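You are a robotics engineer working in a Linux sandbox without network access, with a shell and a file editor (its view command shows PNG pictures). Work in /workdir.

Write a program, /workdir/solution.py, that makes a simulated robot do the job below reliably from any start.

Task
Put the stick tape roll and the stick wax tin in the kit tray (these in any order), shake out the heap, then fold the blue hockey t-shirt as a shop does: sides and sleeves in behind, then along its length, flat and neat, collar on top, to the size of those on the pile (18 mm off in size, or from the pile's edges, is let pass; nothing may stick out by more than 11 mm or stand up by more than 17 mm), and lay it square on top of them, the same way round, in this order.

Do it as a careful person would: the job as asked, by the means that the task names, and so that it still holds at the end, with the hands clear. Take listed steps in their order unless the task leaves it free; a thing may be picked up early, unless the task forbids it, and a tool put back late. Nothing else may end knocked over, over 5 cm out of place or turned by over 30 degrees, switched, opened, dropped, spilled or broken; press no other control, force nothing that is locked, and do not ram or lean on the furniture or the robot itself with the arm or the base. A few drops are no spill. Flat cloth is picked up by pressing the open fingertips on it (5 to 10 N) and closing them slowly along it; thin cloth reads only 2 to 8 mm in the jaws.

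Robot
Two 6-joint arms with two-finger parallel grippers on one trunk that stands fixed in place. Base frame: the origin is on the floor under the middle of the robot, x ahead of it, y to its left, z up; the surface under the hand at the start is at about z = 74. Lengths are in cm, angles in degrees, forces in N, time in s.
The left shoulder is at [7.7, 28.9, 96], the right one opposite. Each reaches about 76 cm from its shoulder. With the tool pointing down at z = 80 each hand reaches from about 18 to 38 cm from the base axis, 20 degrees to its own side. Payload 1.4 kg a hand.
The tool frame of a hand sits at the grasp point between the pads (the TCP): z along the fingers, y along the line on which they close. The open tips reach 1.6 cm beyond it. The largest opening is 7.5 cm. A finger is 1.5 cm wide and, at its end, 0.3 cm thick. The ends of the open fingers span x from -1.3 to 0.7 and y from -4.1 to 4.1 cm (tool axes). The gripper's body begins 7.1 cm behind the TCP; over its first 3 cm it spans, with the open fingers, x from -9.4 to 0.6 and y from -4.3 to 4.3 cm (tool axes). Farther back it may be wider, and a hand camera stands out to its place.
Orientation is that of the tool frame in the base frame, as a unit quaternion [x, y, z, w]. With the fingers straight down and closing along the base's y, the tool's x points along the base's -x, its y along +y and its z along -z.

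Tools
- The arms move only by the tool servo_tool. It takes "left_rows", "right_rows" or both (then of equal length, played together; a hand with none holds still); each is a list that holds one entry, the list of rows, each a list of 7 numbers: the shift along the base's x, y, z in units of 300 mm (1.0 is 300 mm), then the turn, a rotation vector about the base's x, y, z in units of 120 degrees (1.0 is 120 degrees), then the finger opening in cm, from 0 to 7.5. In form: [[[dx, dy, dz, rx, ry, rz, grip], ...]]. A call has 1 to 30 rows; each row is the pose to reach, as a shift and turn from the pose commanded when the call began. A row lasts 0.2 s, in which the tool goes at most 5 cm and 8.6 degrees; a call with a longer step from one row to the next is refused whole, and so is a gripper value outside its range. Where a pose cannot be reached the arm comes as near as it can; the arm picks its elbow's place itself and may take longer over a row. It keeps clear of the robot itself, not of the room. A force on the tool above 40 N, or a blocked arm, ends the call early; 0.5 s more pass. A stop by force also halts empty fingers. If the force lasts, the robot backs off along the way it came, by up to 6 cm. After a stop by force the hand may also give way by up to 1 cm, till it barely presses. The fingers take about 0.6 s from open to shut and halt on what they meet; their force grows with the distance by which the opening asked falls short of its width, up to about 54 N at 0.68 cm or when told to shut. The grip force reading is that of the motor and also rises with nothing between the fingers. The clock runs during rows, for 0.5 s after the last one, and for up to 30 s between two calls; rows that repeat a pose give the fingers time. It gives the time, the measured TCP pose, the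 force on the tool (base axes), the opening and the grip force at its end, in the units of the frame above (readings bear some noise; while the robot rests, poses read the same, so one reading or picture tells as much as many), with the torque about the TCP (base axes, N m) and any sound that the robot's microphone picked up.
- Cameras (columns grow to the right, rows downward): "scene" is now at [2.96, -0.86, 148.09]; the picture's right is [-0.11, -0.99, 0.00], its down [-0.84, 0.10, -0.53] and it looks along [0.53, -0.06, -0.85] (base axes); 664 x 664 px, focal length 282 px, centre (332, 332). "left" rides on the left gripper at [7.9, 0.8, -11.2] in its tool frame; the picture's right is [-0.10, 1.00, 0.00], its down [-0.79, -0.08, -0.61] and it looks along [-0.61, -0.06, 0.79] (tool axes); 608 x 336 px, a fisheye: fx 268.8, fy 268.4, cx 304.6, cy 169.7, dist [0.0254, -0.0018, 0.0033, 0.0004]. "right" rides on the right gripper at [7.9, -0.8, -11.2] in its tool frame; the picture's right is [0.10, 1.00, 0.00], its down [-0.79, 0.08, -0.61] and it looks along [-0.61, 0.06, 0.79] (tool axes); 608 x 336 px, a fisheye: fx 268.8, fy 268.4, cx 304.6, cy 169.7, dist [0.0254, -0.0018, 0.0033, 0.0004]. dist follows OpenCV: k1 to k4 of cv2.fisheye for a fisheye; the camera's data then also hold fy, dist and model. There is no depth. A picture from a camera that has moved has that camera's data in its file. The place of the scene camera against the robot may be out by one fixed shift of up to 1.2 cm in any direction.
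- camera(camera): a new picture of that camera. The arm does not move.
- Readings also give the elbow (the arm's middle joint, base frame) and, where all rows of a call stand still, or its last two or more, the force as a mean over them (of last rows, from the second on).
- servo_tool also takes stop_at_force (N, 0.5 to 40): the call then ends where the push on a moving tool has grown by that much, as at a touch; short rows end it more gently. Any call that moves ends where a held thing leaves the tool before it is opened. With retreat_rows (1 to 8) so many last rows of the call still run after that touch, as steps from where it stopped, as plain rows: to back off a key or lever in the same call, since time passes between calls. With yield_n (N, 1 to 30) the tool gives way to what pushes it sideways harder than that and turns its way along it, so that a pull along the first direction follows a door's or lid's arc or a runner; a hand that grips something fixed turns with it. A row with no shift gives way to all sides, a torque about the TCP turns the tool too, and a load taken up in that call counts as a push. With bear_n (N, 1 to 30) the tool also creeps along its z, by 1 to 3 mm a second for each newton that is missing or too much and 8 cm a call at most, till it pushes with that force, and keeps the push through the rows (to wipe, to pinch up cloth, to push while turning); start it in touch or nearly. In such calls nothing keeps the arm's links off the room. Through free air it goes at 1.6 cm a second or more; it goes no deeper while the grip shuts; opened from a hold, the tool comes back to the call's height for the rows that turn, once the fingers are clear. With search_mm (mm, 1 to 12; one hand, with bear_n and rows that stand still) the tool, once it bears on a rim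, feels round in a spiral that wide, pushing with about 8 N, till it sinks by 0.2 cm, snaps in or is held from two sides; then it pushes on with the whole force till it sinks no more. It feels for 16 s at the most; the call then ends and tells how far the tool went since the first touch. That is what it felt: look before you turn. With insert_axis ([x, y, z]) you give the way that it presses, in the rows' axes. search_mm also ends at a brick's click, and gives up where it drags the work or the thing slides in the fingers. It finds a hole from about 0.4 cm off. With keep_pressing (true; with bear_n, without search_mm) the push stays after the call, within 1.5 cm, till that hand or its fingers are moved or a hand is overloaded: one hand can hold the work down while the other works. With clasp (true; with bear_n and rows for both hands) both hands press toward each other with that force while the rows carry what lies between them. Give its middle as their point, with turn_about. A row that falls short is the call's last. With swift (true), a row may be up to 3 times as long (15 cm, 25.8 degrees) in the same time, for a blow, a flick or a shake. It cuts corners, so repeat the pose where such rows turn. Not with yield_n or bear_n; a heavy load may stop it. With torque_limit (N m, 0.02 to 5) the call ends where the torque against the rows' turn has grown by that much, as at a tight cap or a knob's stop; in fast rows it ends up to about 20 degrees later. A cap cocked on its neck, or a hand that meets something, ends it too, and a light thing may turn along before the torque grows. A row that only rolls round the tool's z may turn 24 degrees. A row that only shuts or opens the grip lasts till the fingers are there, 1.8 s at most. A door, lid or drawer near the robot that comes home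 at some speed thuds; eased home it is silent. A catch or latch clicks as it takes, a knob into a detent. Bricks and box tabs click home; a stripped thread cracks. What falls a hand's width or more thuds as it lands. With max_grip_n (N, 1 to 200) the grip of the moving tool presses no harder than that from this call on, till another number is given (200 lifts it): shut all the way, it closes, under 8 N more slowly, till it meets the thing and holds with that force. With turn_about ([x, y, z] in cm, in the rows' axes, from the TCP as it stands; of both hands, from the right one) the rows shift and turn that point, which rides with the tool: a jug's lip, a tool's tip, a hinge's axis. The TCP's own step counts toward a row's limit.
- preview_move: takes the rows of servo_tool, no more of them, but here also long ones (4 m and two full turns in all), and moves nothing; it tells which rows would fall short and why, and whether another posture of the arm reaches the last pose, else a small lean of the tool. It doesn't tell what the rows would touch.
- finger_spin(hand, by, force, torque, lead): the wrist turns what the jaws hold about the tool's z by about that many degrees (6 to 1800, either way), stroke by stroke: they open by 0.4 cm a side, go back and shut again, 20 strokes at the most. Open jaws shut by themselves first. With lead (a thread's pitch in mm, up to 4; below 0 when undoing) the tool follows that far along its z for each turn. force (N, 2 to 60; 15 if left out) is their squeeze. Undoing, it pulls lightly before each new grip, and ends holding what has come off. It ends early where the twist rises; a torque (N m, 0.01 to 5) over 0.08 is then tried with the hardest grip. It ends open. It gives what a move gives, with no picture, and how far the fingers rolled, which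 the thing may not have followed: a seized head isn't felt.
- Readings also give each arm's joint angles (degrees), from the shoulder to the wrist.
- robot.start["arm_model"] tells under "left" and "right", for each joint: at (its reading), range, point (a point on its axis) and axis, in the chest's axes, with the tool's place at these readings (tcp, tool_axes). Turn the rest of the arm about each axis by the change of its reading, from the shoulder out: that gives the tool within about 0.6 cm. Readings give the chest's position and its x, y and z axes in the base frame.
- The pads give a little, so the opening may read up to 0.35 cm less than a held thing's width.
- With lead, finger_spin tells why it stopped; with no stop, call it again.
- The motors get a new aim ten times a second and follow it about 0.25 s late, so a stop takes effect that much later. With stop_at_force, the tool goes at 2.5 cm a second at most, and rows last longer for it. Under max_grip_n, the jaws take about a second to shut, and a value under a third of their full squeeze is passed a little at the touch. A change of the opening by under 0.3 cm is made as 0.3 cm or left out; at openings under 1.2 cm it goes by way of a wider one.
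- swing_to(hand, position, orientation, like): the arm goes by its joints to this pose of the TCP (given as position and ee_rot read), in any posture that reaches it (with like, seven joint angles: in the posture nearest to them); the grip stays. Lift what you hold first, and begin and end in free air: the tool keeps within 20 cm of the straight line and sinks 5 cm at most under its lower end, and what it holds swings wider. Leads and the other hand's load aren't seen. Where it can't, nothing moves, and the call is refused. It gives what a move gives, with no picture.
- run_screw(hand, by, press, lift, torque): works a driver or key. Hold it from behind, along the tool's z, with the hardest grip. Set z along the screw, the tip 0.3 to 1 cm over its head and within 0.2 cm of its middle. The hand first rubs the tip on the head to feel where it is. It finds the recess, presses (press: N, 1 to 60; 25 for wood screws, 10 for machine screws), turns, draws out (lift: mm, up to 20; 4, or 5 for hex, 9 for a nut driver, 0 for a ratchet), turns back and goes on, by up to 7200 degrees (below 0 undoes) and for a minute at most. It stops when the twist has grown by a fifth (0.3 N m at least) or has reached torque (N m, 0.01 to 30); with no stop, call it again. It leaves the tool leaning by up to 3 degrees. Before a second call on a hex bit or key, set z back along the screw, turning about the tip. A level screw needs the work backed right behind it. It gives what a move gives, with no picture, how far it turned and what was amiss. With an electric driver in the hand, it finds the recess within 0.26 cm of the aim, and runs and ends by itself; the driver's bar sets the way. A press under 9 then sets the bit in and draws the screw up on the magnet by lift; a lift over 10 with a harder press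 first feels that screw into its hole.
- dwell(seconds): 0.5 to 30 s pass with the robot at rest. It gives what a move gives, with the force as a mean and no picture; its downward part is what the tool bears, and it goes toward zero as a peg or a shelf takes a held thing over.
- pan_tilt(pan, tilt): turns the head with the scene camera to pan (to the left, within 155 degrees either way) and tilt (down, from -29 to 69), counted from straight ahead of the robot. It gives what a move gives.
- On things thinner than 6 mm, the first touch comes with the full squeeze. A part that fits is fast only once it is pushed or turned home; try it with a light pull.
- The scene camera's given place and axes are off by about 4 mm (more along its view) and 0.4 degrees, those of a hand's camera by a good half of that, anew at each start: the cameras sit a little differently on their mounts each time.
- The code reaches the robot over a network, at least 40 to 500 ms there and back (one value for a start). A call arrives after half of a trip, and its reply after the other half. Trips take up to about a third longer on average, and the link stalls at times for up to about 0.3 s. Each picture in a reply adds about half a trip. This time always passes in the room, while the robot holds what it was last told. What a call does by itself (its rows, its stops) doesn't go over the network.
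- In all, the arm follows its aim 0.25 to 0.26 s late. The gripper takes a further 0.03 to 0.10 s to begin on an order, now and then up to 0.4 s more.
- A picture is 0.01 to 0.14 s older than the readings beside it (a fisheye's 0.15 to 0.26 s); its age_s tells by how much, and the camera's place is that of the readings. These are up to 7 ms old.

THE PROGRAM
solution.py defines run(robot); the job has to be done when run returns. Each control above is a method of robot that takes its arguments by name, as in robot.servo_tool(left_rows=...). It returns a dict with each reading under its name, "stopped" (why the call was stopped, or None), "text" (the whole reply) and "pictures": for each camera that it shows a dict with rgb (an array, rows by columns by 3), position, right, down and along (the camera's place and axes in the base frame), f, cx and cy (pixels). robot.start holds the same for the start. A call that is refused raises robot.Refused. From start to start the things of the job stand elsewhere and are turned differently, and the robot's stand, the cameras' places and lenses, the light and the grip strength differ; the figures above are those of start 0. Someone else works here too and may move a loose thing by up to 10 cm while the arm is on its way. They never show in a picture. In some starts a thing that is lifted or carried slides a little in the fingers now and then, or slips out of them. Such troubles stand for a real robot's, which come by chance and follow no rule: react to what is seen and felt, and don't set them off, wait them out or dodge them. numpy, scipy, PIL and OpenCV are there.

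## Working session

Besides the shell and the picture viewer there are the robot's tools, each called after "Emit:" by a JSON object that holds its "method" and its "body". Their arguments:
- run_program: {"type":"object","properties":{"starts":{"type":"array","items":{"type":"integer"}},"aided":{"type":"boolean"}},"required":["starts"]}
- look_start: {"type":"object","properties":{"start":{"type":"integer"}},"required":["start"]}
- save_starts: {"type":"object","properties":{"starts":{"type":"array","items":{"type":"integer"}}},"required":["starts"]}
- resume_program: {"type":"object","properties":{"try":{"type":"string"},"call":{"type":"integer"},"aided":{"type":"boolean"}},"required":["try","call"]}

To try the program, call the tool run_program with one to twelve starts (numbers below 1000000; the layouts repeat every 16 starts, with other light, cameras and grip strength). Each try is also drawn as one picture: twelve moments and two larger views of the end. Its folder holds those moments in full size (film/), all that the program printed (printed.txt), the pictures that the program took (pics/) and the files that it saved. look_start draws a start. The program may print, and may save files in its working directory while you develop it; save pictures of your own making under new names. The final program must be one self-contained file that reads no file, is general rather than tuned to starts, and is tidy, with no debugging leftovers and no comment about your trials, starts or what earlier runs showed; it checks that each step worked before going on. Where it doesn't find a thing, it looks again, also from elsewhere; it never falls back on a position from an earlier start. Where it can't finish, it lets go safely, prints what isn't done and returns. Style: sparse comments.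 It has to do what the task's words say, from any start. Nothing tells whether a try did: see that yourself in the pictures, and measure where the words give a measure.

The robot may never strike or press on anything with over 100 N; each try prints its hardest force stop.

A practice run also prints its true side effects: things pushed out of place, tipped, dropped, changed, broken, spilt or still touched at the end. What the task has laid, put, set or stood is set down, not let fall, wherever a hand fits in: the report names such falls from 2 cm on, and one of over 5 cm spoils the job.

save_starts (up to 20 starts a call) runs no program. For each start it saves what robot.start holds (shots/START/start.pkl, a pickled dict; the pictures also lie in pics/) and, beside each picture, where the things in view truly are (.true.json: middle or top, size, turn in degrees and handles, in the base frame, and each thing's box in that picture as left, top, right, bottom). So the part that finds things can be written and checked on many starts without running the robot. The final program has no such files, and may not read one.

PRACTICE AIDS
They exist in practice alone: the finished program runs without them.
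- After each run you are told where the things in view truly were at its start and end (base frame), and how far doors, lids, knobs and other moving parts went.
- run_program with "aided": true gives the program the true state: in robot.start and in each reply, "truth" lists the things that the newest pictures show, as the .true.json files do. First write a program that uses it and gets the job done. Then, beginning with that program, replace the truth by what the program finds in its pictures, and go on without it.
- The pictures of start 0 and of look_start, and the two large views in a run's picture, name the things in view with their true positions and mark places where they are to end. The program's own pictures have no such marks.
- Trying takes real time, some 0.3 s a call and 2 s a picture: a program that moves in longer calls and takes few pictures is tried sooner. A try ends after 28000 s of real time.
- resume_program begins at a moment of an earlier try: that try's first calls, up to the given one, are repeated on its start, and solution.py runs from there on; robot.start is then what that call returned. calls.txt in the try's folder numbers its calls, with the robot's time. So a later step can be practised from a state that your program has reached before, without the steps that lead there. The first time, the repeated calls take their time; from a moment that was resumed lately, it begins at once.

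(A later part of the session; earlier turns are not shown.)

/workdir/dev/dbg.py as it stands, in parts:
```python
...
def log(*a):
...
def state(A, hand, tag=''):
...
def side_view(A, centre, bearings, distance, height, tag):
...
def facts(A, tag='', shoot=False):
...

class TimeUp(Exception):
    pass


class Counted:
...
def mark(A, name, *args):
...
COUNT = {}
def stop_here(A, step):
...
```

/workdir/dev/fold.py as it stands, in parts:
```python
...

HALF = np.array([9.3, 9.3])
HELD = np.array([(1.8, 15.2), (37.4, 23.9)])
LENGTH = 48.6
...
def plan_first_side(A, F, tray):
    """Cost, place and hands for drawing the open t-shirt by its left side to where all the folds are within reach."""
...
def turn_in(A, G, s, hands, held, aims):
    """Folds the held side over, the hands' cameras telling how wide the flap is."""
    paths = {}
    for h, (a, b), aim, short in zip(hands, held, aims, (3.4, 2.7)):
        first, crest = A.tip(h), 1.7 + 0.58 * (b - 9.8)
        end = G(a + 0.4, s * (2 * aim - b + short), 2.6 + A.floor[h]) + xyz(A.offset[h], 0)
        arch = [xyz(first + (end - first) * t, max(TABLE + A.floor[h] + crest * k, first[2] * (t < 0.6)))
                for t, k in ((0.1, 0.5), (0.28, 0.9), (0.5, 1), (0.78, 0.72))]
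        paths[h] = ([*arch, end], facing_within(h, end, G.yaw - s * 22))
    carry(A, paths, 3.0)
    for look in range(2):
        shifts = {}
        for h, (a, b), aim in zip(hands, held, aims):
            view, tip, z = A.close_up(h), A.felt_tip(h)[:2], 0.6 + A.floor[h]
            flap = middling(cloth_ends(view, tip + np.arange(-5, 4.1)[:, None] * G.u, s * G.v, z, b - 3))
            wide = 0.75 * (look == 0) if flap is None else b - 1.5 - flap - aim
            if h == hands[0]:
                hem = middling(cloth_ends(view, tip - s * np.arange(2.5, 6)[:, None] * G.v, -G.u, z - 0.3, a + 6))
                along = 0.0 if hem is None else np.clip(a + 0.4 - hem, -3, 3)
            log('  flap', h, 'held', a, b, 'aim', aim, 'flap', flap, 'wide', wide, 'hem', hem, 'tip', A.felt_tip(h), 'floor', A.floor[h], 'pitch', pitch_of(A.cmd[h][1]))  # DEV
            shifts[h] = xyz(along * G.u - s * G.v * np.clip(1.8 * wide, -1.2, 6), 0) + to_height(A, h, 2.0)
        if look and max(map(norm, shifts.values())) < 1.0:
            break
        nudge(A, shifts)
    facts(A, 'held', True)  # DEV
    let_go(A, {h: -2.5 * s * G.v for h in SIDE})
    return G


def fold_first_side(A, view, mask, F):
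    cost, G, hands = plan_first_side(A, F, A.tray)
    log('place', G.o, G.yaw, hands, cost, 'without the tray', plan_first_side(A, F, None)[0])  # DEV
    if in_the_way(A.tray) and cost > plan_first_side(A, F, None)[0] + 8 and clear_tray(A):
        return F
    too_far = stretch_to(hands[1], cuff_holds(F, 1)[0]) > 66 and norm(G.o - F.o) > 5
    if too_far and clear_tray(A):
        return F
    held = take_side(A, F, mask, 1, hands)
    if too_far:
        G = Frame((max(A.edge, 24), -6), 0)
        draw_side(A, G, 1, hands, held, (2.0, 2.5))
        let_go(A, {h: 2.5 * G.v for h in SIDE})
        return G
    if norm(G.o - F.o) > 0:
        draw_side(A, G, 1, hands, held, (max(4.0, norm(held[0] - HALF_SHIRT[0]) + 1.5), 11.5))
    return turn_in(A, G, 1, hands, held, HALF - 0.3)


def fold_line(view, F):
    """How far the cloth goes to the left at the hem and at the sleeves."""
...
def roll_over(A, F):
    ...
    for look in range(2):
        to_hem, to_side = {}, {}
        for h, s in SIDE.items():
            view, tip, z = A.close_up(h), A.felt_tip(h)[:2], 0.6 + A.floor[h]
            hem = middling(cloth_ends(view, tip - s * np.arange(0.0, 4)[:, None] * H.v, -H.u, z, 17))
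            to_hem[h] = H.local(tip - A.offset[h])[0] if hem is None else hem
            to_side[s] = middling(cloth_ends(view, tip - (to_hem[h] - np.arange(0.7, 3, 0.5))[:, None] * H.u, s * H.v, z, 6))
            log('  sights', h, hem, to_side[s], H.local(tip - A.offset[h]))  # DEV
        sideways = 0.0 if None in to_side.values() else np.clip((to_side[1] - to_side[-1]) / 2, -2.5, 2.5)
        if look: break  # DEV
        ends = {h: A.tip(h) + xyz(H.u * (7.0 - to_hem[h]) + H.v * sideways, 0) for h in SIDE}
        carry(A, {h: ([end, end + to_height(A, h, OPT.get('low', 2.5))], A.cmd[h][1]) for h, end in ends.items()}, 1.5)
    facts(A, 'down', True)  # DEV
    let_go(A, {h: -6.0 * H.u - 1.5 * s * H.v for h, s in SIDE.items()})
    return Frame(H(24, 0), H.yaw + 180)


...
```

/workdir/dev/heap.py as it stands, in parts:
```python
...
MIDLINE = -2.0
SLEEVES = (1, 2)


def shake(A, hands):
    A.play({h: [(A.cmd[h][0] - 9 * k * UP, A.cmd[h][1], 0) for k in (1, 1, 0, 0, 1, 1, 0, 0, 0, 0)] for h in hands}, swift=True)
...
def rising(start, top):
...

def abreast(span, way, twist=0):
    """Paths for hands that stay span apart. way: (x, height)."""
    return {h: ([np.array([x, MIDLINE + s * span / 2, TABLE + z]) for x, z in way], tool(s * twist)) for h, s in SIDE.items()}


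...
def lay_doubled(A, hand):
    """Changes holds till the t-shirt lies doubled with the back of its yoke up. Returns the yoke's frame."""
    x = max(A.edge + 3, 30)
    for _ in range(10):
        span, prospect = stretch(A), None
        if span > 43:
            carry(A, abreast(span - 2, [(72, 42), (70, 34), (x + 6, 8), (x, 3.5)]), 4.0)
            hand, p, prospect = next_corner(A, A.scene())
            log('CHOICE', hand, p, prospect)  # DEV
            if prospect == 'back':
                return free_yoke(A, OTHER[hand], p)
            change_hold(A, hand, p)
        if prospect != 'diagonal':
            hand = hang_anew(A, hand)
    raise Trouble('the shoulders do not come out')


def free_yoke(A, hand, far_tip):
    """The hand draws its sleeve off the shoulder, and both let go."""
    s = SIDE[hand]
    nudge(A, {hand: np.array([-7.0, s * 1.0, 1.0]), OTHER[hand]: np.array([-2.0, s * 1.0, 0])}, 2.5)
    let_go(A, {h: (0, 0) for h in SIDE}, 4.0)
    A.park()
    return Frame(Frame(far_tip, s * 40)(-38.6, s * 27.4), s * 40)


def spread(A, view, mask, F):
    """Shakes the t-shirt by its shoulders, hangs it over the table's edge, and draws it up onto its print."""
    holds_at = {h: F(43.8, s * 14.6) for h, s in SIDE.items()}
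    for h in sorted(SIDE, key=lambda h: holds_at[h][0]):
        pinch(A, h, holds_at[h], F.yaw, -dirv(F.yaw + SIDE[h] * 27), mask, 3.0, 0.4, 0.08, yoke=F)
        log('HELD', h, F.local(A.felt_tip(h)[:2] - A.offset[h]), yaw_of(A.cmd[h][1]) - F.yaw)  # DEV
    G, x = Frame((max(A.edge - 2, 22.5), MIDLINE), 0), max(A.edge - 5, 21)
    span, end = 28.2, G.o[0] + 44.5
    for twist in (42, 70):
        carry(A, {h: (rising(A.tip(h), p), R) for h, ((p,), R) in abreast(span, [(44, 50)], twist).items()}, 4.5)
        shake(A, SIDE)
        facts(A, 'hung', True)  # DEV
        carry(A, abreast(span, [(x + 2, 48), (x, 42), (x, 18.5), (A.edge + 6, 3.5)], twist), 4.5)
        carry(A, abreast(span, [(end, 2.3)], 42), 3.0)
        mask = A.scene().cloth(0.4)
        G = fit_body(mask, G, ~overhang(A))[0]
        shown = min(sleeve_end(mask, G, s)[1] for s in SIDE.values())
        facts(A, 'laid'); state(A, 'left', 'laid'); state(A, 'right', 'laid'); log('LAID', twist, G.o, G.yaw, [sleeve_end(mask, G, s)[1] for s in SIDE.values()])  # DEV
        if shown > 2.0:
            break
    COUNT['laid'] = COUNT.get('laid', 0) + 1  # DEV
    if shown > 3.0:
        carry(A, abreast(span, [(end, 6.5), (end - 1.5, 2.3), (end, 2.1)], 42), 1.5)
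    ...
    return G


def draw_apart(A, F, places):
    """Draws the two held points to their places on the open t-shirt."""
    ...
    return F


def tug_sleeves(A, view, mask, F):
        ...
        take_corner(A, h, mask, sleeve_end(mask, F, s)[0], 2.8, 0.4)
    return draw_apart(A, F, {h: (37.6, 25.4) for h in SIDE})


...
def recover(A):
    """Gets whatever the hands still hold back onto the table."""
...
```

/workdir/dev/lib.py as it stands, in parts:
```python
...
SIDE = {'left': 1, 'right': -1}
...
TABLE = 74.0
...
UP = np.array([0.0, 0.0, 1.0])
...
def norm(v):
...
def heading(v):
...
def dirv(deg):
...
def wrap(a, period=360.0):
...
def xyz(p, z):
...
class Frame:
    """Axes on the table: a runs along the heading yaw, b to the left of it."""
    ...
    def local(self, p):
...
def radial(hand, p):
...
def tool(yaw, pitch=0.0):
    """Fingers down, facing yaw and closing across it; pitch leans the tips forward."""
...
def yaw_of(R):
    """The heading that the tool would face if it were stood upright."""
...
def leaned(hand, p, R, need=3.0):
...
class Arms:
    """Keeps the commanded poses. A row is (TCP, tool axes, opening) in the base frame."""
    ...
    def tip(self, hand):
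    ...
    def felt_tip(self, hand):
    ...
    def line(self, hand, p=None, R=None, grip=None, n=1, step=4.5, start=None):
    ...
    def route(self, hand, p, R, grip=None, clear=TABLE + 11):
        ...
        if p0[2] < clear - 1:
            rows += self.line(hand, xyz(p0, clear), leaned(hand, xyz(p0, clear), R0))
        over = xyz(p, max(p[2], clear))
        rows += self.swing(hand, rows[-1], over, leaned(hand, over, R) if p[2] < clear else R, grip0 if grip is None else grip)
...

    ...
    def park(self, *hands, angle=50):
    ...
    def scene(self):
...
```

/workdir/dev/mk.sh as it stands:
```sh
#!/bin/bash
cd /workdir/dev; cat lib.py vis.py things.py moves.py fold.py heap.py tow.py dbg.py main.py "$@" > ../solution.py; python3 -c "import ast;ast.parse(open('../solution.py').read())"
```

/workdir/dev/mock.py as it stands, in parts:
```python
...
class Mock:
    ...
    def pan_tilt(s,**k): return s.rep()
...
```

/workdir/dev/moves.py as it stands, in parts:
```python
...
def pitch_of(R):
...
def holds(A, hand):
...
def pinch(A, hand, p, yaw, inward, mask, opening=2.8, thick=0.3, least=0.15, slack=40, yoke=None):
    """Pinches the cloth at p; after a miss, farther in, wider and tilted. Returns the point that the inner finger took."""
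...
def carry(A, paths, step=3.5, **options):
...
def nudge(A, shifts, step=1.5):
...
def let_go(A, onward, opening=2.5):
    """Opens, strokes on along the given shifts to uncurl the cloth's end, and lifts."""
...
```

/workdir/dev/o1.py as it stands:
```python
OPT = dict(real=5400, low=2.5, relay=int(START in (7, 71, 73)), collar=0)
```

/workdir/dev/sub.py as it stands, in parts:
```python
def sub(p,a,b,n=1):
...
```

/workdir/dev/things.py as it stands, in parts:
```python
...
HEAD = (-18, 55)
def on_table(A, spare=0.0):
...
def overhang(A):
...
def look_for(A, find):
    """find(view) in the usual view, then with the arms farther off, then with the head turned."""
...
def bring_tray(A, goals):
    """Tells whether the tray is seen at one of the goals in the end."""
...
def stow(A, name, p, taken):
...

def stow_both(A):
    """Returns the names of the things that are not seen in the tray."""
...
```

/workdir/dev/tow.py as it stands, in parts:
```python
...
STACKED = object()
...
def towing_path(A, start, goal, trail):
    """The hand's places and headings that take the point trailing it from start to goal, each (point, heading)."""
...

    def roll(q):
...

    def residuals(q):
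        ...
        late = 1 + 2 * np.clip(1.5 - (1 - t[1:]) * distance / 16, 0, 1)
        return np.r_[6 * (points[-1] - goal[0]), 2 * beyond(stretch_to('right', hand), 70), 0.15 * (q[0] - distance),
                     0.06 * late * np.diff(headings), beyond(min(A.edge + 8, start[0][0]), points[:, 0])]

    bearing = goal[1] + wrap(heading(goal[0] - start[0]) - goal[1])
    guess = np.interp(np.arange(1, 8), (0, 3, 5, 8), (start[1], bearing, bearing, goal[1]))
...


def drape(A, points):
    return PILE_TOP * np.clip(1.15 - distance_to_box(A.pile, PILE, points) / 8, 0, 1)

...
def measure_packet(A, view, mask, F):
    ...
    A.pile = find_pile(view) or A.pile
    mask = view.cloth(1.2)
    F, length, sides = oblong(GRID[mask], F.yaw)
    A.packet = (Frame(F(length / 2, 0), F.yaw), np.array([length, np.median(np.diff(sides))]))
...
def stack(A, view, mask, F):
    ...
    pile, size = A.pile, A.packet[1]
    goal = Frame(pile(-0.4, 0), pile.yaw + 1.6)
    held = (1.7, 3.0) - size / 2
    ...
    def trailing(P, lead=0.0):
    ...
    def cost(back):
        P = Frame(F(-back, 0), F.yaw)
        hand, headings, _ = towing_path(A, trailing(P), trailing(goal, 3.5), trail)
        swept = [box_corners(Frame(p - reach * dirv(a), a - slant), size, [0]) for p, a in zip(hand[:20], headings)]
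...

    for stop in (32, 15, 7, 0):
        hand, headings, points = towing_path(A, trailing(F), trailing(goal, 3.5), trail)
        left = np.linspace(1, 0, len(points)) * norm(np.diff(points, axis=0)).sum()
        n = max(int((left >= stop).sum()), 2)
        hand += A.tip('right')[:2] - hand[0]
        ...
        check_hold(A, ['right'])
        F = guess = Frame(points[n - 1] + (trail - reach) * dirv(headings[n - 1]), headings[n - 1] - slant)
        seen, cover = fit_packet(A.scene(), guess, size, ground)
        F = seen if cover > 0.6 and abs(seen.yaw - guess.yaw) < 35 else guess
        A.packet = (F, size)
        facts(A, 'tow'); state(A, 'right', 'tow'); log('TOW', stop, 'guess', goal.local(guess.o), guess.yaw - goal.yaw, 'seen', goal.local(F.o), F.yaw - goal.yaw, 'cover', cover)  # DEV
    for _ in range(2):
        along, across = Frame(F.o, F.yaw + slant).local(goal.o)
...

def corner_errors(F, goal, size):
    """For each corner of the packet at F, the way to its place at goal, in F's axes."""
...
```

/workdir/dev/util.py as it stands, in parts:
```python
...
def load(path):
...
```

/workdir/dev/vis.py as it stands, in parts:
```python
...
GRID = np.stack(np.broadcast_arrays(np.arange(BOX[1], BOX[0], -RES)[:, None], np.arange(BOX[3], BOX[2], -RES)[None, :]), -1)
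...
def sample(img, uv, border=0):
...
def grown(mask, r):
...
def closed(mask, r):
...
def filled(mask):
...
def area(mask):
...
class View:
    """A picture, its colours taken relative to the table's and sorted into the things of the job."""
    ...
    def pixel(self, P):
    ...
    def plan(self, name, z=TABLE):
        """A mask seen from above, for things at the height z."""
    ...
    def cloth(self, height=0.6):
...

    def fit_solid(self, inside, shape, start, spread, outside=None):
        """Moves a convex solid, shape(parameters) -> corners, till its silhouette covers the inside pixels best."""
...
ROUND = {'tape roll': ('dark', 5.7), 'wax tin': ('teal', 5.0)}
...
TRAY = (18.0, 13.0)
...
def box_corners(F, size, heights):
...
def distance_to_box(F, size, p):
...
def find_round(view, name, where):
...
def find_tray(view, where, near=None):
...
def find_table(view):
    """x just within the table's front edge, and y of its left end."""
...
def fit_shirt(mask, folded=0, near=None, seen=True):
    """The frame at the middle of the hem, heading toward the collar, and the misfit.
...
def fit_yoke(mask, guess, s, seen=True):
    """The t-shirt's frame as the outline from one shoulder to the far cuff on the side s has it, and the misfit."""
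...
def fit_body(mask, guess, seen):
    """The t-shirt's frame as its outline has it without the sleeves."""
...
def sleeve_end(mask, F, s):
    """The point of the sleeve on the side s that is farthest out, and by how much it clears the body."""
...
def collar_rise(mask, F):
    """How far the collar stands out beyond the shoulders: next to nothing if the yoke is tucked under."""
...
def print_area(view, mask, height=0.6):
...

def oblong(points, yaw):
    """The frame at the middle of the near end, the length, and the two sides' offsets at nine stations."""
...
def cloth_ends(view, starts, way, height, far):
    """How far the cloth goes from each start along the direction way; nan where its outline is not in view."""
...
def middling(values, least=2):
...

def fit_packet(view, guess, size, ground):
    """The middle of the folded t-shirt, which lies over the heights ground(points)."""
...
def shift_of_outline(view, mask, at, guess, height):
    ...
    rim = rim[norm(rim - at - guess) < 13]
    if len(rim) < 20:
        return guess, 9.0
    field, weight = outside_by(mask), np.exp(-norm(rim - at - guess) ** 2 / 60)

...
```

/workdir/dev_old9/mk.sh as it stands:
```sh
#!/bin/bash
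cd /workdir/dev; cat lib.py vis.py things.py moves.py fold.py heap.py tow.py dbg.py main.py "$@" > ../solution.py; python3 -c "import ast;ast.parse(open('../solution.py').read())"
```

```bash
cd /workdir/dev; cat sub.py; python3 - <<'E'
from sub import sub
# ---- vis
sub('vis.py', '''    if len(rim) < 20:
        return guess, 9.0
''', '''    if len(rim) < 20:
        return guess, 0.0 if area(blue & (norm(GRID - at - guess) < 6)) > 50 else 9.0
''')
sub('vis.py', '''def oblong(points, yaw):''', '''def unevenness(view, F, length):
    """How much the shading varies toward the collar's end of the folded t-shirt."""
    a, b = np.meshgrid(np.arange(-1, 27, 0.125), np.arange(-13, 13, 0.125), indexing='ij')
    uv = view.pixel(F(a, b, 1.8))
    zone = grown(sample(view.masks['blue'], uv) > 0.9, -7) & (a > 15) & (a < length - 2.5)
    return float(cv2.GaussianBlur(np.log(sample(view.colour[..., 2], uv) + 0.01), (0, 0), 2)[zone].std())


def oblong(points, yaw):''')
sub('vis.py', '''def fit_packet(view, guess, size, ground):''', '''def hem_width(view, F):
    return sum(middling(cloth_ends(view, F(np.arange(4.0, 10), np.zeros(6)), s * F.v, 0.4, 24)) or 18.2 for s in SIDE.values())


def fit_packet(view, guess, size, ground):''')
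sub('vis.py', '''    def fit_solid(self''', '''    def packet(self):
        """The folded t-shirt, together with its print where that comes up to its edge."""
        return filled(closed(self.cloth(1.2), 8))

    def fit_solid(self''')
# ---- lib
sub('lib.py', '''            rows += self.line(hand, xyz(p0, clear), leaned(hand, xyz(p0, clear), R0))
''', '''            raised = np.array([max(p0[0], 24), p0[1], clear])
            rows += self.line(hand, raised, leaned(hand, raised, R0))
''')
# ---- fold
sub('fold.py', 'HALF = np.array([9.3, 9.3])', 'HALF = np.array([9.15, 9.15])')
sub('fold.py', '''np.clip(a + 0.4 - hem, -3, 3)''', '''np.clip(a + 0.4 - hem, -3, 3 * (G(0, s * 9)[0] > A.edge - 0.5))''')
sub('fold.py', '''    return turn_in(A, G, 1, hands, held, HALF - 0.3)''', '''    creased = np.clip((36.3 - hem_width(view, F)) / 2, 0, 1.4)
    return turn_in(A, G, 1, hands, held, HALF - 0.3 + creased)''')
sub('fold.py', "OPT.get('low', 2.5)", "2.5")
sub('fold.py', '''        sideways = 0.0 if None in to_side.values() else np.clip((to_side[1] - to_side[-1]) / 2, -2.5, 2.5)
        if look: break  # DEV
''', '''        sideways = 0.0 if None in to_side.values() else np.clip((to_side[1] - to_side[-1]) / 2, -2.5, 2.5)
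''')
s = open('fold.py').read()
i, j = s.index("    for look in range(2):\n        to_hem, to_side"), s.index("    facts(A, 'down', True)")
body = s[i:j].split('\n')[1:]
s = s[:i] + '\n'.join(l[4:] for l in body) + s[j:]
open('fold.py', 'w').write(s)
# ---- heap
sub('heap.py', '''def abreast(span, way, twist=0):
    """Paths for hands that stay span apart. way: (x, height)."""
    return {h: ([np.array([x, MIDLINE + s * span / 2, TABLE + z]) for x, z in way], tool(s * twist)) for h, s in SIDE.items()}
''', '''def abreast(span, way, twist=0, pitch=0):
    """Paths for hands that stay span apart. way: (x, height)."""
    return {h: ([np.array([x, MIDLINE + s * span / 2, TABLE + z]) for x, z in way], tool(s * twist, pitch)) for h, s in SIDE.items()}
''')
sub('heap.py', "x = max(A.edge + 3, 30)", "x = max(A.edge + 5, 31)")
sub('heap.py', '''    nudge(A, {hand: np.array([-7.0, s * 1.0, 1.0]),''', '''    nudge(A, {hand: np.array([max(-7.0, 22 - A.tip(hand)[0]), s * 1.0, 1.0]),''')
s = open('heap.py').read()
i, j = s.index('def spread('), s.index('def draw_apart(')
s = s[:i] + '''def draw_over_edge(A, end, twist, pitch, gather):
    """Shakes the t-shirt by its shoulders, hangs it over the table's edge, and draws it up onto its print.

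    With gather, the hands draw together as the sleeves touch down, which leaves those lying outward."""
    x, span = max(A.edge - 5, 21), SHOULDERS - 1
    carry(A, {h: (rising(A.tip(h), p), R) for h, ((p,), R) in abreast(span, [(44, 50)], twist, pitch).items()}, 4.5)
    shake(A, SIDE)
    facts(A, 'hung', True)  # DEV
    down = [(x + 2, 48), (x, 42), (x, 18.5)]
    if gather:
        carry(A, abreast(span, down + [(A.edge + 11, 17)], twist), 4.5)
        carry(A, abreast(span, [(A.edge + 15, 13)], twist, pitch), 2.5)
        facts(A, 'above', True)  # DEV
        carry(A, abreast(13, [(A.edge + 20, 2.0)], twist, pitch), 2.0)
    else:
        carry(A, abreast(span, down, twist), 4.5)
        carry(A, abreast(span, [(A.edge + 7, 3.5)], twist, pitch), 4.0)
    facts(A, 'landed', True)  # DEV
    carry(A, abreast(SHOULDERS, [(end, 2.3)], max(twist, 0)), 3.0)


def spread(A, view, mask, F):
    """Takes both shoulders and lays the t-shirt out, in one way after another till both sleeves show."""
    holds_at = {h: F(43.8, s * 14.6) for h, s in SIDE.items()}
    near, far = sorted(SIDE, key=lambda h: holds_at[h][0])
    for h in (near, far) if holds_at[near][0] > A.edge + 0.5 else (far,):
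        pinch(A, h, holds_at[h], F.yaw, -dirv(F.yaw + SIDE[h] * 27), mask, 3.0, 0.4, 0.08, yoke=F)
        log('HELD', h, F.local(A.felt_tip(h)[:2] - A.offset[h]), yaw_of(A.cmd[h][1]) - F.yaw, 'pitch', pitch_of(A.cmd[h][1]))  # DEV
    if not holds(A, near):
        nudge(A, {far: np.array([7.0, 4.0 * SIDE[far], 1.5])})
        let_go(A, {far: (0, 0)})
        return Frame(F.o + [6.0, 3.5 * SIDE[far]], F.yaw)
    G, shown = Frame((max(A.edge - 2, 22.5), MIDLINE), 0), {}
    end = G.o[0] + 44.5
    lays = LAYS
    lays = OPT.get('ways', lays)  # DEV
    for lay in (*lays, None):
        lay = lay or max(shown, key=shown.get)
        draw_over_edge(A, end, *lay)
        mask = A.scene().cloth(0.4)
        G = fit_body(mask, G, ~overhang(A))[0]
        shown[lay] = min(sleeve_end(mask, G, s)[1] for s in SIDE.values())
        facts(A, 'laid'); state(A, 'left', 'laid'); state(A, 'right', 'laid'); log('LAID', lay, G.o, G.yaw, np.array([sleeve_end(mask, G, s)[1] for s in SIDE.values()]), 'collar', collar_rise(mask, G))  # DEV
        if len(shown) < OPT.get('least', 0) and not COUNT.get('laid'): continue  # DEV
        if shown[lay] > 7 or len(shown) == len(lays) and shown[lay] > max(shown.values()) - 1.5:
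            break
    COUNT['laid'] = COUNT.get('laid', 0) + 1  # DEV
    if shown[lay] > 3.0:
        carry(A, abreast(SHOULDERS, [(end, 6.5), (end - 1.5, 2.3), (end, 2.1)], max(lay[0], 0)), 1.5)
        facts(A, 'hopped', True)  # DEV
    let_go(A, {h: (1.5, 0) for h in SIDE})
    return G


''' + s[j:]
s = s.replace("SLEEVES = (1, 2)\n", "SLEEVES = (1, 2)\nSHOULDERS = 28.2\nLAYS = ((0, 0, True), (0, 35, False), (-25, 0, False), (42, 0, True))\n")
s = s.replace("(37.6, 25.4)", "(37.6, 24.1)")
open('heap.py', 'w').write(s)
# ---- tow
s = open('tow.py').read()
s = s.replace("np.r_[6 * (points[-1] - goal[0])", "np.r_[2.5 * (points[-1] - goal[0])")
i, j = s.index("    bearing = goal[1] + wrap("), s.index("def drape(")
s = s[:i] + '''    most = 2.2 * distance
    bearing = goal[1] + np.clip(wrap(heading(goal[0] - start[0]) - goal[1]), -most, most)
    guess = np.interp(np.arange(1, 8), (0, 3, 5, 8), (start[1], bearing, bearing, goal[1]))
    bounds = ([0] + 7 * [min(start[1], goal[1]) - 1 - most], [1.6 * distance + 5] + 7 * [max(start[1], goal[1]) + 1 + most])
    return roll(least_squares(residuals, [distance + 0.01, *guess], bounds=bounds, xtol=1e-3, ftol=1e-3).x)


''' + s[j:]
s = s.replace("    mask = view.cloth(1.2)\n    F, length", "    mask = view.packet()\n    F, length")
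s = s.replace("goal = Frame(pile(-0.4, 0), pile.yaw + 1.6)", "goal = Frame(pile.o, pile.yaw + 1.6)")
s = s.replace("trailing(goal, 3.5)", "trailing(goal, 1.0)")
i, j = s.index("    for stop in (32, 15, 7, 0):"), s.index("        n = max(int((left >= stop)")
s = s[:i] + '''    for _ in range(10):
        hand, headings, points = towing_path(A, trailing(F), trailing(goal, 1.0), trail)
        left = np.r_[np.cumsum(norm(np.diff(hand, axis=0))[::-1])[::-1], 0]
        stop = next((d for d in (40, 27, 19, 13, 8, 4) if d < left[0] - 3), 0)
''' + s[j:]
s = s.replace('''        F = guess = Frame(points[n - 1] + (trail - reach) * dirv(headings[n - 1]), headings[n - 1] - slant)
        seen, cover = fit_packet(A.scene(), guess, size, ground)
        F = seen if cover > 0.6 and abs(seen.yaw - guess.yaw) < 35 else guess
''', '''        F = guess = Frame(points[n - 1] + (trail - reach) * dirv(headings[n - 1]), headings[n - 1] - slant)
        seen, cover = fit_packet(A.scene(), guess, size, ground)
        trust = (1.0 if stop > 30 else 0.65) * (cover > 0.6 and abs(seen.yaw - guess.yaw) < 35)
        F = Frame(guess.o + trust * (seen.o - guess.o), guess.yaw + trust * (seen.yaw - guess.yaw))
''')
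s = s.replace("""'seen', goal.local(F.o), F.yaw - goal.yaw, 'cover', cover)  # DEV
    for _ in range(2):""", """'seen', goal.local(seen.o), seen.yaw - goal.yaw, 'cover', cover)  # DEV
        if not stop:
            break
    for _ in range(2):""")
i = s.index("def corner_errors(")
s = s[:i] + '''def check_stack(A, view, mask, F):
    corners = [box_corners(G, A.packet[1], [0]) for G in (F, Frame(A.pile.o, A.pile.yaw + 1.6))]
    error = np.abs(A.pile.local(corners[0]) - A.pile.local(corners[1])).max()
    facts(A, 'end'); log('END', A.pile.local(F.o), F.yaw - A.pile.yaw - 1.6, 'error', error)  # DEV
    r = radial('right', A.pile.o); side_view(A, A.pile.o, [r], 19, 4.0, 'pile'); side_view(A, A.pile.o, [r - 70, r - 60, r - 50, r - 40], 19, 4.0, 'pile2')  # DEV
    if error > 2.0:
        print(f'Not done: the t-shirt lies about {error:.0f} cm off the edges of the pile.')
    return STACKED
'''
open('tow.py', 'w').write(s)
# ---- things
s = open('things.py').read()
i = s.index("def stow_both(A):")
s = s[:i] + '''def find_things(A):
    """The places of the things that are seen in the tray, and of those seen outside it."""
    A.tray = look_for(A, lambda view: find_tray(view, on_table(A)))
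    inside, outside = {}, {}
    for name in ROUND if A.tray else ():
        p = look_for(A, lambda view: find_round(view, name, on_table(A, -0.5)))
        if p is not None:
            (inside if distance_to_box(A.tray, np.subtract(TRAY, ROUND[name][1]), p) < 0.5 else outside)[name] = p
    log('things', A.tray and A.tray.o, inside, outside)  # DEV
    return inside, outside


def stow_both(A):
    for attempt in range(9):
        inside, outside = find_things(A)
        if len(inside) == len(ROUND) or attempt > 1 and not outside:
            return
        try:
            if outside:
                name = list(outside)[attempt % len(outside)]
                stow(A, name, outside[name], next(iter(inside.values()), None))
        except Trouble as trouble:
            print('Trying again:', trouble)
            log('TROUBLE', trouble)  # DEV
'''
open('things.py', 'w').write(s)
sub('dbg.py', 'class TimeUp(Exception)', 'class TimeUp(BaseException)')
E
cat > main.py <<'E'


# ---------------------------------------------------------------- the job

LAST_FRESH_START = 900.0
LAYING = (shake_out, lay_again, spread)


def folded_step(A, view, mask, near, done):
    """The next step and its frame for a t-shirt that was last at near, if it shows a fold that came out well."""
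    printed = print_area(view, view.packet() if fold_strip in done[-3:] else mask, 1.2)
    points = GRID[view.packet() if printed > 6 else view.cloth(0.9)]
    along, overhangs = near.local(points)[:, 0], points[:, 0] < A.edge + 1
    cut = overhangs.any() and printed <= 6
    F, length, sides = oblong(points[along > min(along[overhangs].max() + 1, along.max() - 10)] if cut else points, near.yaw)
    widths = np.diff(sides)[:-1]
    log('OBLONG', F.o, F.yaw, length, 'print', printed, 'uneven', printed > 6 and 20 < length < 27 and unevenness(view, F, length), '\n', sides.T, np.diff(sides).T)  # DEV
    if 16.0 < widths.min() and widths.max() < 25:
        if printed > 6 and 20 < length < 27:
            curled = printed < 54 or unevenness(view, F, length) > 0.093
            curled = curled or OPT.get('smooth')  # DEV
            return smooth_collar if curled and smooth_collar not in done[-2:] else measure_packet, F
        if printed <= 6 and (25 if cut else 45) < length < 52:
            return fold_strip, Frame(F(length - LENGTH, 0), F.yaw)
    F, misfit = fit_shirt(mask, 1, near.yaw, ~overhang(A))
    log('FIT', 1, F.o, F.yaw, misfit, fold_line(view, F))  # DEV
    if printed <= 6 and misfit < 1.0 and all(b and 6 < b < 14.8 for b in fold_line(view, F)):
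        return fold_second_side, F


def open_step(A, view, mask, done):
    """The next step and its frame for a t-shirt that lies open on its print, the collar away from the robot."""
    F, misfit = fit_shirt(mask, seen=~overhang(A))
    log('FIT', 0, F.o, F.yaw, misfit)  # DEV
    if print_area(view, mask, 1.2) > 6 or abs(F.yaw) > 30 or misfit > 3.2:
        return None
    if COUNT.get('laid', 0) < OPT.get('relay', 0): return lay_again, F  # DEV
    B, body_misfit = fit_body(mask, F, ~overhang(A))
    sleeve = min(sleeve_end(mask, B, s)[1] for s in SIDE.values())
    yoke_flat = collar_rise(mask, B) > 1.6
    log('BODY', B.o, B.yaw, body_misfit, 'sleeves', np.array([sleeve_end(mask, B, s)[1] for s in SIDE.values()]), 'hem', hem_width(view, B), 'collar', collar_rise(mask, B))  # DEV
    if body_misfit < 1.8 and misfit > 0.45 and yoke_flat:
        if 3.0 < sleeve < 7.5 and done[-3:].count(tug_sleeves) < 2:
            return tug_sleeves, B
        if sleeve > 6 and hem_width(view, B) < 34.5 and tug_hem not in done[-2:]:
            return tug_hem, B
    if misfit < 0.9 and yoke_flat and plan_first_side(A, F, None)[0] < 90:
        return fold_first_side, F
    return (lay_again, B) if body_misfit < 1.8 else None


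def next_step(A, view, mask, near, done):
    """The step that the t-shirt is ready for, and its frame. near: its frame after the last step, if known."""
    if A.packet:
        guess, size = A.packet
        guesses = guess, Frame(GRID[view.cloth(1.5 + float(drape(A, guess.o)))].mean(0), guess.yaw)
        F, cover = max((fit_packet(view, G, size, lambda points: drape(A, points)) for G in guesses), key=lambda f: f[1])
        log('PACKET AT', F.o, F.yaw, cover)  # DEV
        A.packet = (F, size) if cover > 0.6 else None
        if A.packet:
            return check_stack if norm(F.o - A.pile.o) < 8 else stack, F
    if near is not None and abs(near.yaw) > 20 and done[-1] in LAYING:
        F, misfit = fit_yoke(mask, near, -np.sign(near.yaw), ~overhang(A))
        log('YOKE', F.o, F.yaw, misfit, print_area(view, mask, 1.2))  # DEV
        if misfit < 0.9 and print_area(view, mask, 1.2) <= 6:
            return spread, F
    folding = near is not None and done[-1] not in (*LAYING, tug_sleeves, tug_hem)
    return folding and folded_step(A, view, mask, near, done) or open_step(A, view, mask, done) or (shake_out, None)


def fold_and_stack(A):
    """Looks before each step, and starts over by shaking the t-shirt out if a fold has gone wrong."""
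    F, failures, done = None, 0, []
    for _ in range(60):
        try:
            view = look_for(A, lambda view: view if area(view.plan('blue') & on_table(A)) > 30 else None)
            if view is None:
                return False
            mask = view.cloth(0.4)
            facts(A, 'look')  # DEV
            step, F = next_step(A, view, mask, F, done) if failures < 3 else (shake_out, None)
            mark(A, step.__name__, F)  # DEV
            if stop_here(A, step): return False  # DEV
            if step in (shake_out, lay_again) and A.last['clock'] > LAST_FRESH_START:
                return False
            done.append(step)
            F, failures = step(A, view, mask, F), 0
            if F is STACKED:
                return True
        except Exception as trouble:
            print('Trying again:', trouble)
            log('TROUBLE', trouble, '' if isinstance(trouble, Trouble) else traceback.format_exc())  # DEV
            failures += 1
            recover(A)
    return False


def survey(A):
    A.park(angle=85)
    A.robot.pan_tilt(pan=HEAD[0], tilt=HEAD[1])
    A.edge, A.end = find_table(A.scene())
    A.pile = look_for(A, find_pile)
    log('edge', A.edge, A.end, OPT)  # DEV


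def run(robot):
    A = Arms(robot)
    log('WALL', time.time()); A = Arms(Counted(robot))  # DEV
    stowed, stacked = {}, False
    try:
        survey(A)
        stow_both(A)
        stacked = A.pile is not None and fold_and_stack(A)
        log('DONE', stacked); A.robot.limit = 1e9  # DEV
        if OPT.get('nohome'): A.tray_home = None  # DEV
        if A.tray_home and not bring_tray(A, [A.tray_home]):
            print('Not done: the tray is not back in its place.')
        stowed = find_things(A)[0]
    except TimeUp: log('TIME UP'); A.robot.limit = 1e9; recover(A)  # DEV
    except Exception as trouble:
        print('Stopped:', trouble)
        log(traceback.format_exc())  # DEV
        recover(A)
    A.park()
    for name in ROUND:
        if name not in stowed:
            print(f'Not done: the {name} is not seen in the tray.')
    if not stacked:
        print('Not done: the t-shirt does not lie folded on the pile.')
E
sed -n '/def roll_over/,/def smooth_collar/p' fold.py | tail -22; cat all.py; cat mock.py | head -60
```

```text
def sub(p,a,b,n=1):
    p='/workdir/dev/'+p
    s=open(p).read(); assert s.count(a)>=1,(p,a); open(p,'w').write(s.replace(a,b) if n==0 else s.replace(a,b,n))
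        seen = oblong(GRID[lower], F.yaw)[0]
        log('HEM', seen.o, seen.yaw)  # DEV
        if abs(seen.yaw - F.yaw) < 14 and abs(H.local(seen.o)[1]) < 6:
            H = Frame(seen(-4, 0), seen.yaw)
    carry(A, over(H, [(35, 7.5), (24, 7.5)]), 3.5)
    carry(A, over(H, [(16, 8), (11, 7.5)]), 3.5)
    to_hem, to_side = {}, {}
    for h, s in SIDE.items():
        view, tip, z = A.close_up(h), A.felt_tip(h)[:2], 0.6 + A.floor[h]
        hem = middling(cloth_ends(view, tip - s * np.arange(0.0, 4)[:, None] * H.v, -H.u, z, 17))
        to_hem[h] = H.local(tip - A.offset[h])[0] if hem is None else hem
        to_side[s] = middling(cloth_ends(view, tip - (to_hem[h] - np.arange(0.7, 3, 0.5))[:, None] * H.u, s * H.v, z, 6))
        log('  sights', h, hem, to_side[s], H.local(tip - A.offset[h]))  # DEV
    sideways = 0.0 if None in to_side.values() else np.clip((to_side[1] - to_side[-1]) / 2, -2.5, 2.5)
    ends = {h: A.tip(h) + xyz(H.u * (7.0 - to_hem[h]) + H.v * sideways, 0) for h in SIDE}
    carry(A, {h: ([end, end + to_height(A, h, 2.5)], A.cmd[h][1]) for h, end in ends.items()}, 1.5)
    facts(A, 'down', True)  # DEV
    let_go(A, {h: -6.0 * H.u - 1.5 * s * H.v for h, s in SIDE.items()})
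    return Frame(H(24, 0), H.yaw + 180)


def smooth_collar(A, view, mask, F):
import os,sys
sys.path.insert(0,'/workdir/dev')
from util import *
__name__='lib'
for _f in os.environ.get('MODS','lib vis dbg').split():
    exec(compile(open(f'/workdir/dev/{_f}.py').read(),_f+'.py','exec'))
def hand_pose(pic,side):
    """tool pose from the camera's"""
    s=1 if side=='left' else -1
    C=np.array([[-0.10*s,1,0],[-0.79,-0.08*s,-0.61],[-0.61,-0.06*s,0.79]]).T
    U,_,V=np.linalg.svd(C); C=U@V
    R=np.stack([pic['right'],pic['down'],pic['along']],1)@C.T
    return pic['position']-R@np.array([7.9,0.8*s,-11.2]),R
def truth0(i):
    return {t['name']:t for t in json.load(open(f'/workdir/shots/{i%16}/pics/000_scene.true.json'))['things']}
def plan_view(pic, z=TABLE, box=(10, 100, -105, 55), res=0.2):
    xs = np.arange(box[1], box[0], -res); ys = np.arange(box[3], box[2], -res)
    P = np.stack(np.broadcast_arrays(xs[:, None], ys[None, :], np.float64(z)), -1)
    V=View.__new__(View); V.pic=pic
    uv = V.pixel(P).astype(np.float32)
    return cv2.remap(pic['rgb'], uv[..., 0], uv[..., 1], cv2.INTER_CUBIC)
np.set_printoptions(precision=1,suppress=True,linewidth=180)
PARK={h:(xyz(base_of(h)+28*dirv(80*s),96),tool(80*s)) for h,s in SIDE.items()}
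def parked(i): return load(sorted(glob.glob(f'/workdir/runs/00[45]_start{i%16}/pics/*scene.png'))[-1])
"""Rough stand-in: one-layer PBD cloth without self contact, drawn into synthetic pictures."""
exec(open('/workdir/dev/all.py').read().replace("__name__='lib'","_main=__name__; __name__='lib'"))
import pickle, runpy, shutil
from matplotlib_free import inside_poly
class Refused(Exception): pass
H=2.0
def mesh():
    rim=through([*SHIRT,SHIRT[0]],0.1); idx={}; P=[]; tris=[]; quads=[]
    def pt(i,j):
        if (i,j) not in idx:
            p=np.array([i*H,j*H*1.014])
            if not inside_poly(p,SHIRT): p=rim[norm(rim-p).argmin()]
            idx[i,j]=len(P); P.append(p)
        return idx[i,j]
    for i in range(26):
        for j in range(-15,15):
            if inside_poly(np.array([(i+.5)*H,(j+.5)*H*1.014]),SHIRT):
                q=[pt(i,j),pt(i+1,j),pt(i+1,j+1),pt(i,j+1)]; quads.append(q); tris+=[q[:3],[q[0],q[2],q[3]]]
    E={}
    for q in quads:
        for k in range(4): E[tuple(sorted((q[k],q[(k+1)%4])))]=(1,0.6)
        E[tuple(sorted((q[0],q[2])))]=(0.6,0.1); E[tuple(sorted((q[1],q[3])))]=(0.6,0.1)
    for (i,j),k in idx.items():
        for o in ((i+2,j),(i,j+2)):
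            if o in idx and ((i+o[0])//2,(j+o[1])//2) in idx: E[k,idx[o]]=(0.5,0.002)
    P=np.array(P); cols=[]
    for (a,b),k in E.items():
        for used,l in cols:
            if a not in used and b not in used: break
        else: used,l=set(),[]; cols.append((used,l))
        used|={a,b}; l.append((a,b,norm(P[a]-P[b]),*k))
    return P,np.array(tris),[(c[:,0].astype(int),c[:,1].astype(int),c[:,2],c[:,3]/2,c[:,4]/2) for c in (np.array(l) for _,l in cols)]
UV,TRI,COLS=mesh()
tc=UV[TRI].mean(1); PRINT=((abs(tc[:,0]-37.5)<1.6)&(abs(tc[:,1])<6))|((abs(tc[:,0]-32)<4)&(abs(tc[:,1])<1.5))
MARK=[norm(UV-p).argmin() for p in ((0,-18.25),(0,18.25),(38.6,27.4),(38.6,-27.4),(48.4,0))]
class Mock:
    Refused=Refused
    def __init__(s,i):
        s.rng=np.random.default_rng(i); s.start=pickle.load(open(f'/workdir/shots/{i%16}/start.pkl','rb')); s.t=0; s.n=0
        s.st={h:[np.array(s.start[h+'_position']),Rot.from_quat(s.start[h+'_ee_rot']).as_matrix(),7.5] for h in SIDE}
        s.cam=parked(i); V=View(s.cam,arms=PARK); s.E=find_table(V)[0]-1; s.pile=find_pile(V); s.tray=find_tray(V,(GRID[...,0]>s.E)&(GRID[...,1]<44)); s.wall=None
        m=V.cloth(0.4); F,r=fit_shirt(m); s.hold={}; s.force={h:0 for h in SIDE}
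        s.shift=np.r_[s.rng.normal(0,0.6,2),0]
        s.X=F(*UV.T,0.2); s.V=0*s.X; s.order=np.zeros(len(UV)); s.awake=0
        if r>1:
            c=GRID[m].mean(0); X=np.c_[UV-[25,0],0*UV[:,0]]@Rot.random(random_state=i).as_matrix().T
            s.X=X*0.0+xyz(c,TABLE+30)+X; k=s.rng.integers(len(UV)); s.hold['x']=([k],np.zeros((1,3)))
            for z in [*[135]*8,*np.linspace(135,76,25)]: s.awake=2; s.step({'x':xyz(c+s.rng.normal(0,1.2,2),z)})
            del s.hold['x']; s.awake=4
            for _ in range(4): s.step({})
    def step(s,tips):
        if s.hold: s.awake=3
        if s.awake<=0: return
        s.awake-=1; N=50; dt=0.2/N; X,V=s.X,s.V
        goals=[(np.array(ix),X[ix].copy(),tips[h]+off) for h,(ix,off) in s.hold.items()]
        w=np.ones(len(X))
        for ix,_,_ in goals: w[ix]=0
        W=[(w[a]/np.maximum(w[a]+w[b],1)*2,w[b]/np.maximum(w[a]+w[b],1)*2) for a,b,*_ in COLS]
        for k in range(N):
            V[:,2]-=500*dt; X0=X; X=X+V*dt
```

```bash
cd /workdir; cat > dev/o1.py <<'E'


OPT = dict(real=4600, relay=1, least=4)
E
dev/mk.sh o1.py; (timeout 560 python3 dev/mock.py 7 > /tmp/m7.txt 2>&1 &) ; cat > /tmp/chk.py <<'E'
import os,re,glob
os.environ['MODS']='lib vis things moves fold heap tow dbg'
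exec(open('/workdir/dev/all.py').read())
for f in sorted(glob.glob('/workdir/runs/02[5-8]*/tags/*_packet_scene.png')):
    d=f.split('/tags')[0]; t=open(d+'/log.txt').read()
    m=re.findall(r'PTS packet t=\d+ .*nk\(([^)]*)\) top ([\d.]+)',t)
    looks=[g for g in sorted(glob.glob(d+'/tags/*_look_scene.png')) if g<f]
    out=[]
    for g in (looks[-1],f):
        v=View(load(g)); mask=v.packet()
        F,L,sides=oblong(GRID[mask],180)
        out.append('print %.0f/%.0f L %.1f W %.1f un %.3f'%(print_area(v,mask,1.2),print_area(v,v.cloth(0.4),1.2),L,np.median(np.diff(sides)),unevenness(v,F,L)))
    print(d[-12:],m and m[0][1],out)
E
timeout 300 python3 /tmp/chk.py
```

```text
/028_start32 78.2 ['print 58/58 L 23.8 W 22.8 un 0.080', 'print 58/58 L 23.8 W 22.6 un 0.081']
/028_start36 77.8 ['print 66/66 L 23.6 W 21.4 un 0.049', 'print 66/66 L 23.7 W 21.6 un 0.049']
/028_start40 81.4 ['print 59/59 L 23.6 W 23.1 un 0.181', 'print 59/59 L 23.6 W 23.1 un 0.183']
/028_start44 77.8 ['print 62/62 L 24.4 W 21.6 un 0.080', 'print 62/62 L 24.4 W 21.6 un 0.079']
/028_start71 78.6 ['print 60/60 L 23.6 W 21.0 un 0.087', 'print 61/61 L 23.7 W 21.0 un 0.087']
```

```bash
cd /workdir; cat > /tmp/chk2.py <<'E'
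import os,re,glob
os.environ['MODS']='lib vis things moves fold heap tow dbg'
exec(open('/workdir/dev/all.py').read())
for g in sorted(glob.glob('/workdir/runs/028_start34/tags/*_look_scene.png'))+sorted(glob.glob('/workdir/runs/028_start36/tags/*_look_scene.png')):
    v=View(load(g)); mask=v.packet()
    F,L,sides=oblong(GRID[mask],180)
    print(g[-40:],'print %.0f/%.0f L %.1f W %.1f un %.3f'%(print_area(v,mask,1.2),print_area(v,v.cloth(0.4),1.2),L,np.median(np.diff(sides)),unevenness(v,F,L)))
E
timeout 300 python3 /tmp/chk2.py; sleep 100; cat /tmp/m7.txt | tail; grep -E 'MARK|TROUBLE|LAID|!|Error|File|TOW|END|HELD' runs/mock_start7/log.txt | cut -c1-200
```

```text
uns/028_start34/tags/0055_look_scene.png print 2/1 L 47.0 W 35.8 un 0.015
uns/028_start34/tags/0079_look_scene.png print 2/1 L 47.0 W 35.8 un 0.015
uns/028_start34/tags/0132_look_scene.png print 1/0 L 46.4 W 27.3 un 0.054
uns/028_start34/tags/0177_look_scene.png print 0/0 L 46.5 W 18.5 un 0.085
uns/028_start34/tags/0191_look_scene.png print 0/0 L 38.5 W 18.8 un 0.078
uns/028_start34/tags/0231_look_scene.png print 63/0 L 25.0 W 21.3 un 0.109
uns/028_start34/tags/0460_look_scene.png print 0/0 L 29.9 W 28.4 un 0.057
uns/028_start34/tags/0463_look_scene.png print 0/0 L 30.5 W 28.1 un 0.055
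uns/028_start34/tags/0466_look_scene.png print 0/0 L 29.9 W 28.6 un 0.057
uns/028_start34/tags/0469_look_scene.png print 0/0 L 29.9 W 28.4 un 0.057
uns/028_start36/tags/0068_look_scene.png print 1/2 L 47.1 W 35.5 un 0.014
uns/028_start36/tags/0097_look_scene.png print 1/2 L 46.9 W 35.5 un 0.016
uns/028_start36/tags/0146_look_scene.png print 0/0 L 46.0 W 28.7 un 0.041
uns/028_start36/tags/0215_look_scene.png print 0/0 L 46.6 W 19.3 un 0.083
uns/028_start36/tags/0230_look_scene.png print 0/0 L 40.6 W 19.3 un 0.079
uns/028_start36/tags/0276_look_scene.png print 66/66 L 23.6 W 21.4 un 0.049
uns/028_start36/tags/0325_look_scene.png print 81/83 L 23.8 W 23.7 un 0.059
MARK lay_again 7
MARK lay_again 23
   ! force []
MARK spread 46
HELD right [ 43.8 -14.6] -0.0 pitch 0.0
HELD left [43.1 14.6] -0.0 pitch 40.0
LAID (0, 0, True) [20.1 -2.2] -2.75 [0.4 0.3] collar 7.05
LAID (0, 35, False) [19.8 -2.5] -3.5 [-1.1  3.8] collar 7.29
LAID (-25, 0, False) [19.8 -2.5] -3.5 [-0.9  1.5] collar 7.29
LAID (42, 0, True) [19.8 -1.4] -3.5 [0.3 2.1] collar 7.34
MARK lay_again 97
   ! force []
MARK spread 120
HELD right [ 43.8 -14.6] -0.0 pitch 0.0
HELD left [43.1 14.6] -0.0 pitch 33.0
LAID (0, 0, True) [19.3 -2.1] -2.0 [-0.2 -1.1] collar 7.03
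LAID (0, 35, False) [19.3 -0.5] -2.0 [-0.7  1.9] collar 4.64
LAID (-25, 0, False) [19.3 -1.6] -2.25 [-0.4 -0.1] collar 6.96
LAID (42, 0, True) [19.3 -1.6] -2.25 [-0.2  3.3] collar 7.33
MARK lay_again 171
   ! force []
   ! force []
MARK spread 224
HELD left [43.8 14.6] 0.0 pitch 0.0
HELD right [ 43.2 -14.6] 0.0 pitch 29.0
LAID (0, 0, True) [19.8 -3.9] -0.5 [ 0.5 -1.6] collar 6.39
LAID (0, 35, False) [18.9 -3.9] -0.5 [ 2.5 -1.3] collar 6.38
LAID (-25, 0, False) [18.8 -3.9] -0.5 [ 2.5 -1.2] collar 6.38
LAID (42, 0, True) [18.8 -2.5] -0.5 [2.3 4.8] collar 7.36
MARK lay_again 275
   ! force []
MARK spread 298
HELD right [ 43.8 -14.6] 0.0 pitch 0.0
HELD left [43.2 14.6] 0.0 pitch 29.0
LAID (0, 0, True) [19.1 -1.4] 1.0 [-1.6  1.1] collar 6.4
LAID (0, 35, False) [19.3 -1.2] 1.0 [-1.5  0.8] collar 6.88
LAID (-25, 0, False) [19.3 -0.9] 1.0 [-1.6  2.6] collar 6.52
LAID (42, 0, True) [19.3 -1.8] 1.0 [1.8 3.8] collar 7.54
MARK lay_again 349
   ! force []
   ! force []
   ! force []
MARK spread 432
HELD right [ 43.7 -14.6] 0.0 pitch 0.0
HELD left [43.2 14.6] 0.0 pitch 33.0
LAID (0, 0, True) [18.7  0.3] 0.0 [-1.5  4.3] collar 5.75
LAID (0, 35, False) [18.7 -0.3] 0.0 [-0.7  2.3] collar 6.38
LAID (-25, 0, False) [18.7 -0.2] 0.0 [-1.5  2.1] collar 5.62
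```

```bash
cd /workdir; grep -h -E '^LAID' runs/028_start*/log.txt | cut -c1-120; ls runs/mock_start7/tags | sed -n 1,40p | grep png
```

```text
LAID 42 [27.1 -4.5] 8.5 [3.108052950251693, 9.422103971515504]
LAID 42 [27.8 -3.7] -2.0 [4.686166750754477, 1.3708543011697465]
LAID 42 [26.2 -2.2] -5.0 [6.961264139291551, 3.343717497735744]
LAID 42 [22.  -6.5] 11.5 [0.4714396757430439, 6.608901075717142]
LAID 70 [21.8 -6.3] 11.5 [-0.37416349197756027, 4.179528233185465]
LAID 42 [23.6 -4.7] 2.0 [3.9683459525144826, 0.33471886301212095]
LAID 70 [23.4 -4.7] 1.25 [5.291428023526803, -1.1254426869846892]
LAID 42 [27.6 -1.9] 4.25 [1.1768961536457798, 2.0906182848598256]
LAID 70 [27.5 -2.2] 4.75 [-0.17166692243646864, 3.429906774716052]
LAID 42 [26.9 -3. ] 8.0 [0.4215266570940628, 3.1548102995489273]
LAID 70 [26.6 -3.3] 7.75 [1.2276032315881267, 4.752533825065463]
LAID 42 [24.  -2.5] -1.5 [4.887223407310074, 5.394846370173012]
LAID 42 [22.8 -3.5] 3.25 [6.939883766585869, 0.022600829599966232]
LAID 70 [21.9 -3.9] 6.75 [2.693151513331383, 2.1043785157604162]
LAID 42 [22.1 -3.3] 4.25 [5.233900322021805, 0.5792330931209193]
LAID 70 [21.9 -2.8] 4.25 [4.118705310057564, 1.8811799680625931]
0005_look_scene.png
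0019_look_scene.png
0042_taut_scene.png
0048_across_scene.png
0053_look_scene.png
0075_hung_scene.png
0080_above_scene.png
0082_landed_scene.png
0084_laid_scene.png
0090_hung_scene.png
0096_landed_scene.png
0099_laid_scene.png
0105_hung_scene.png
0110_landed_scene.png
0113_laid_scene.png
0119_hung_scene.png
0124_above_scene.png
0126_landed_scene.png
0128_laid_scene.png
0134_look_scene.png
```

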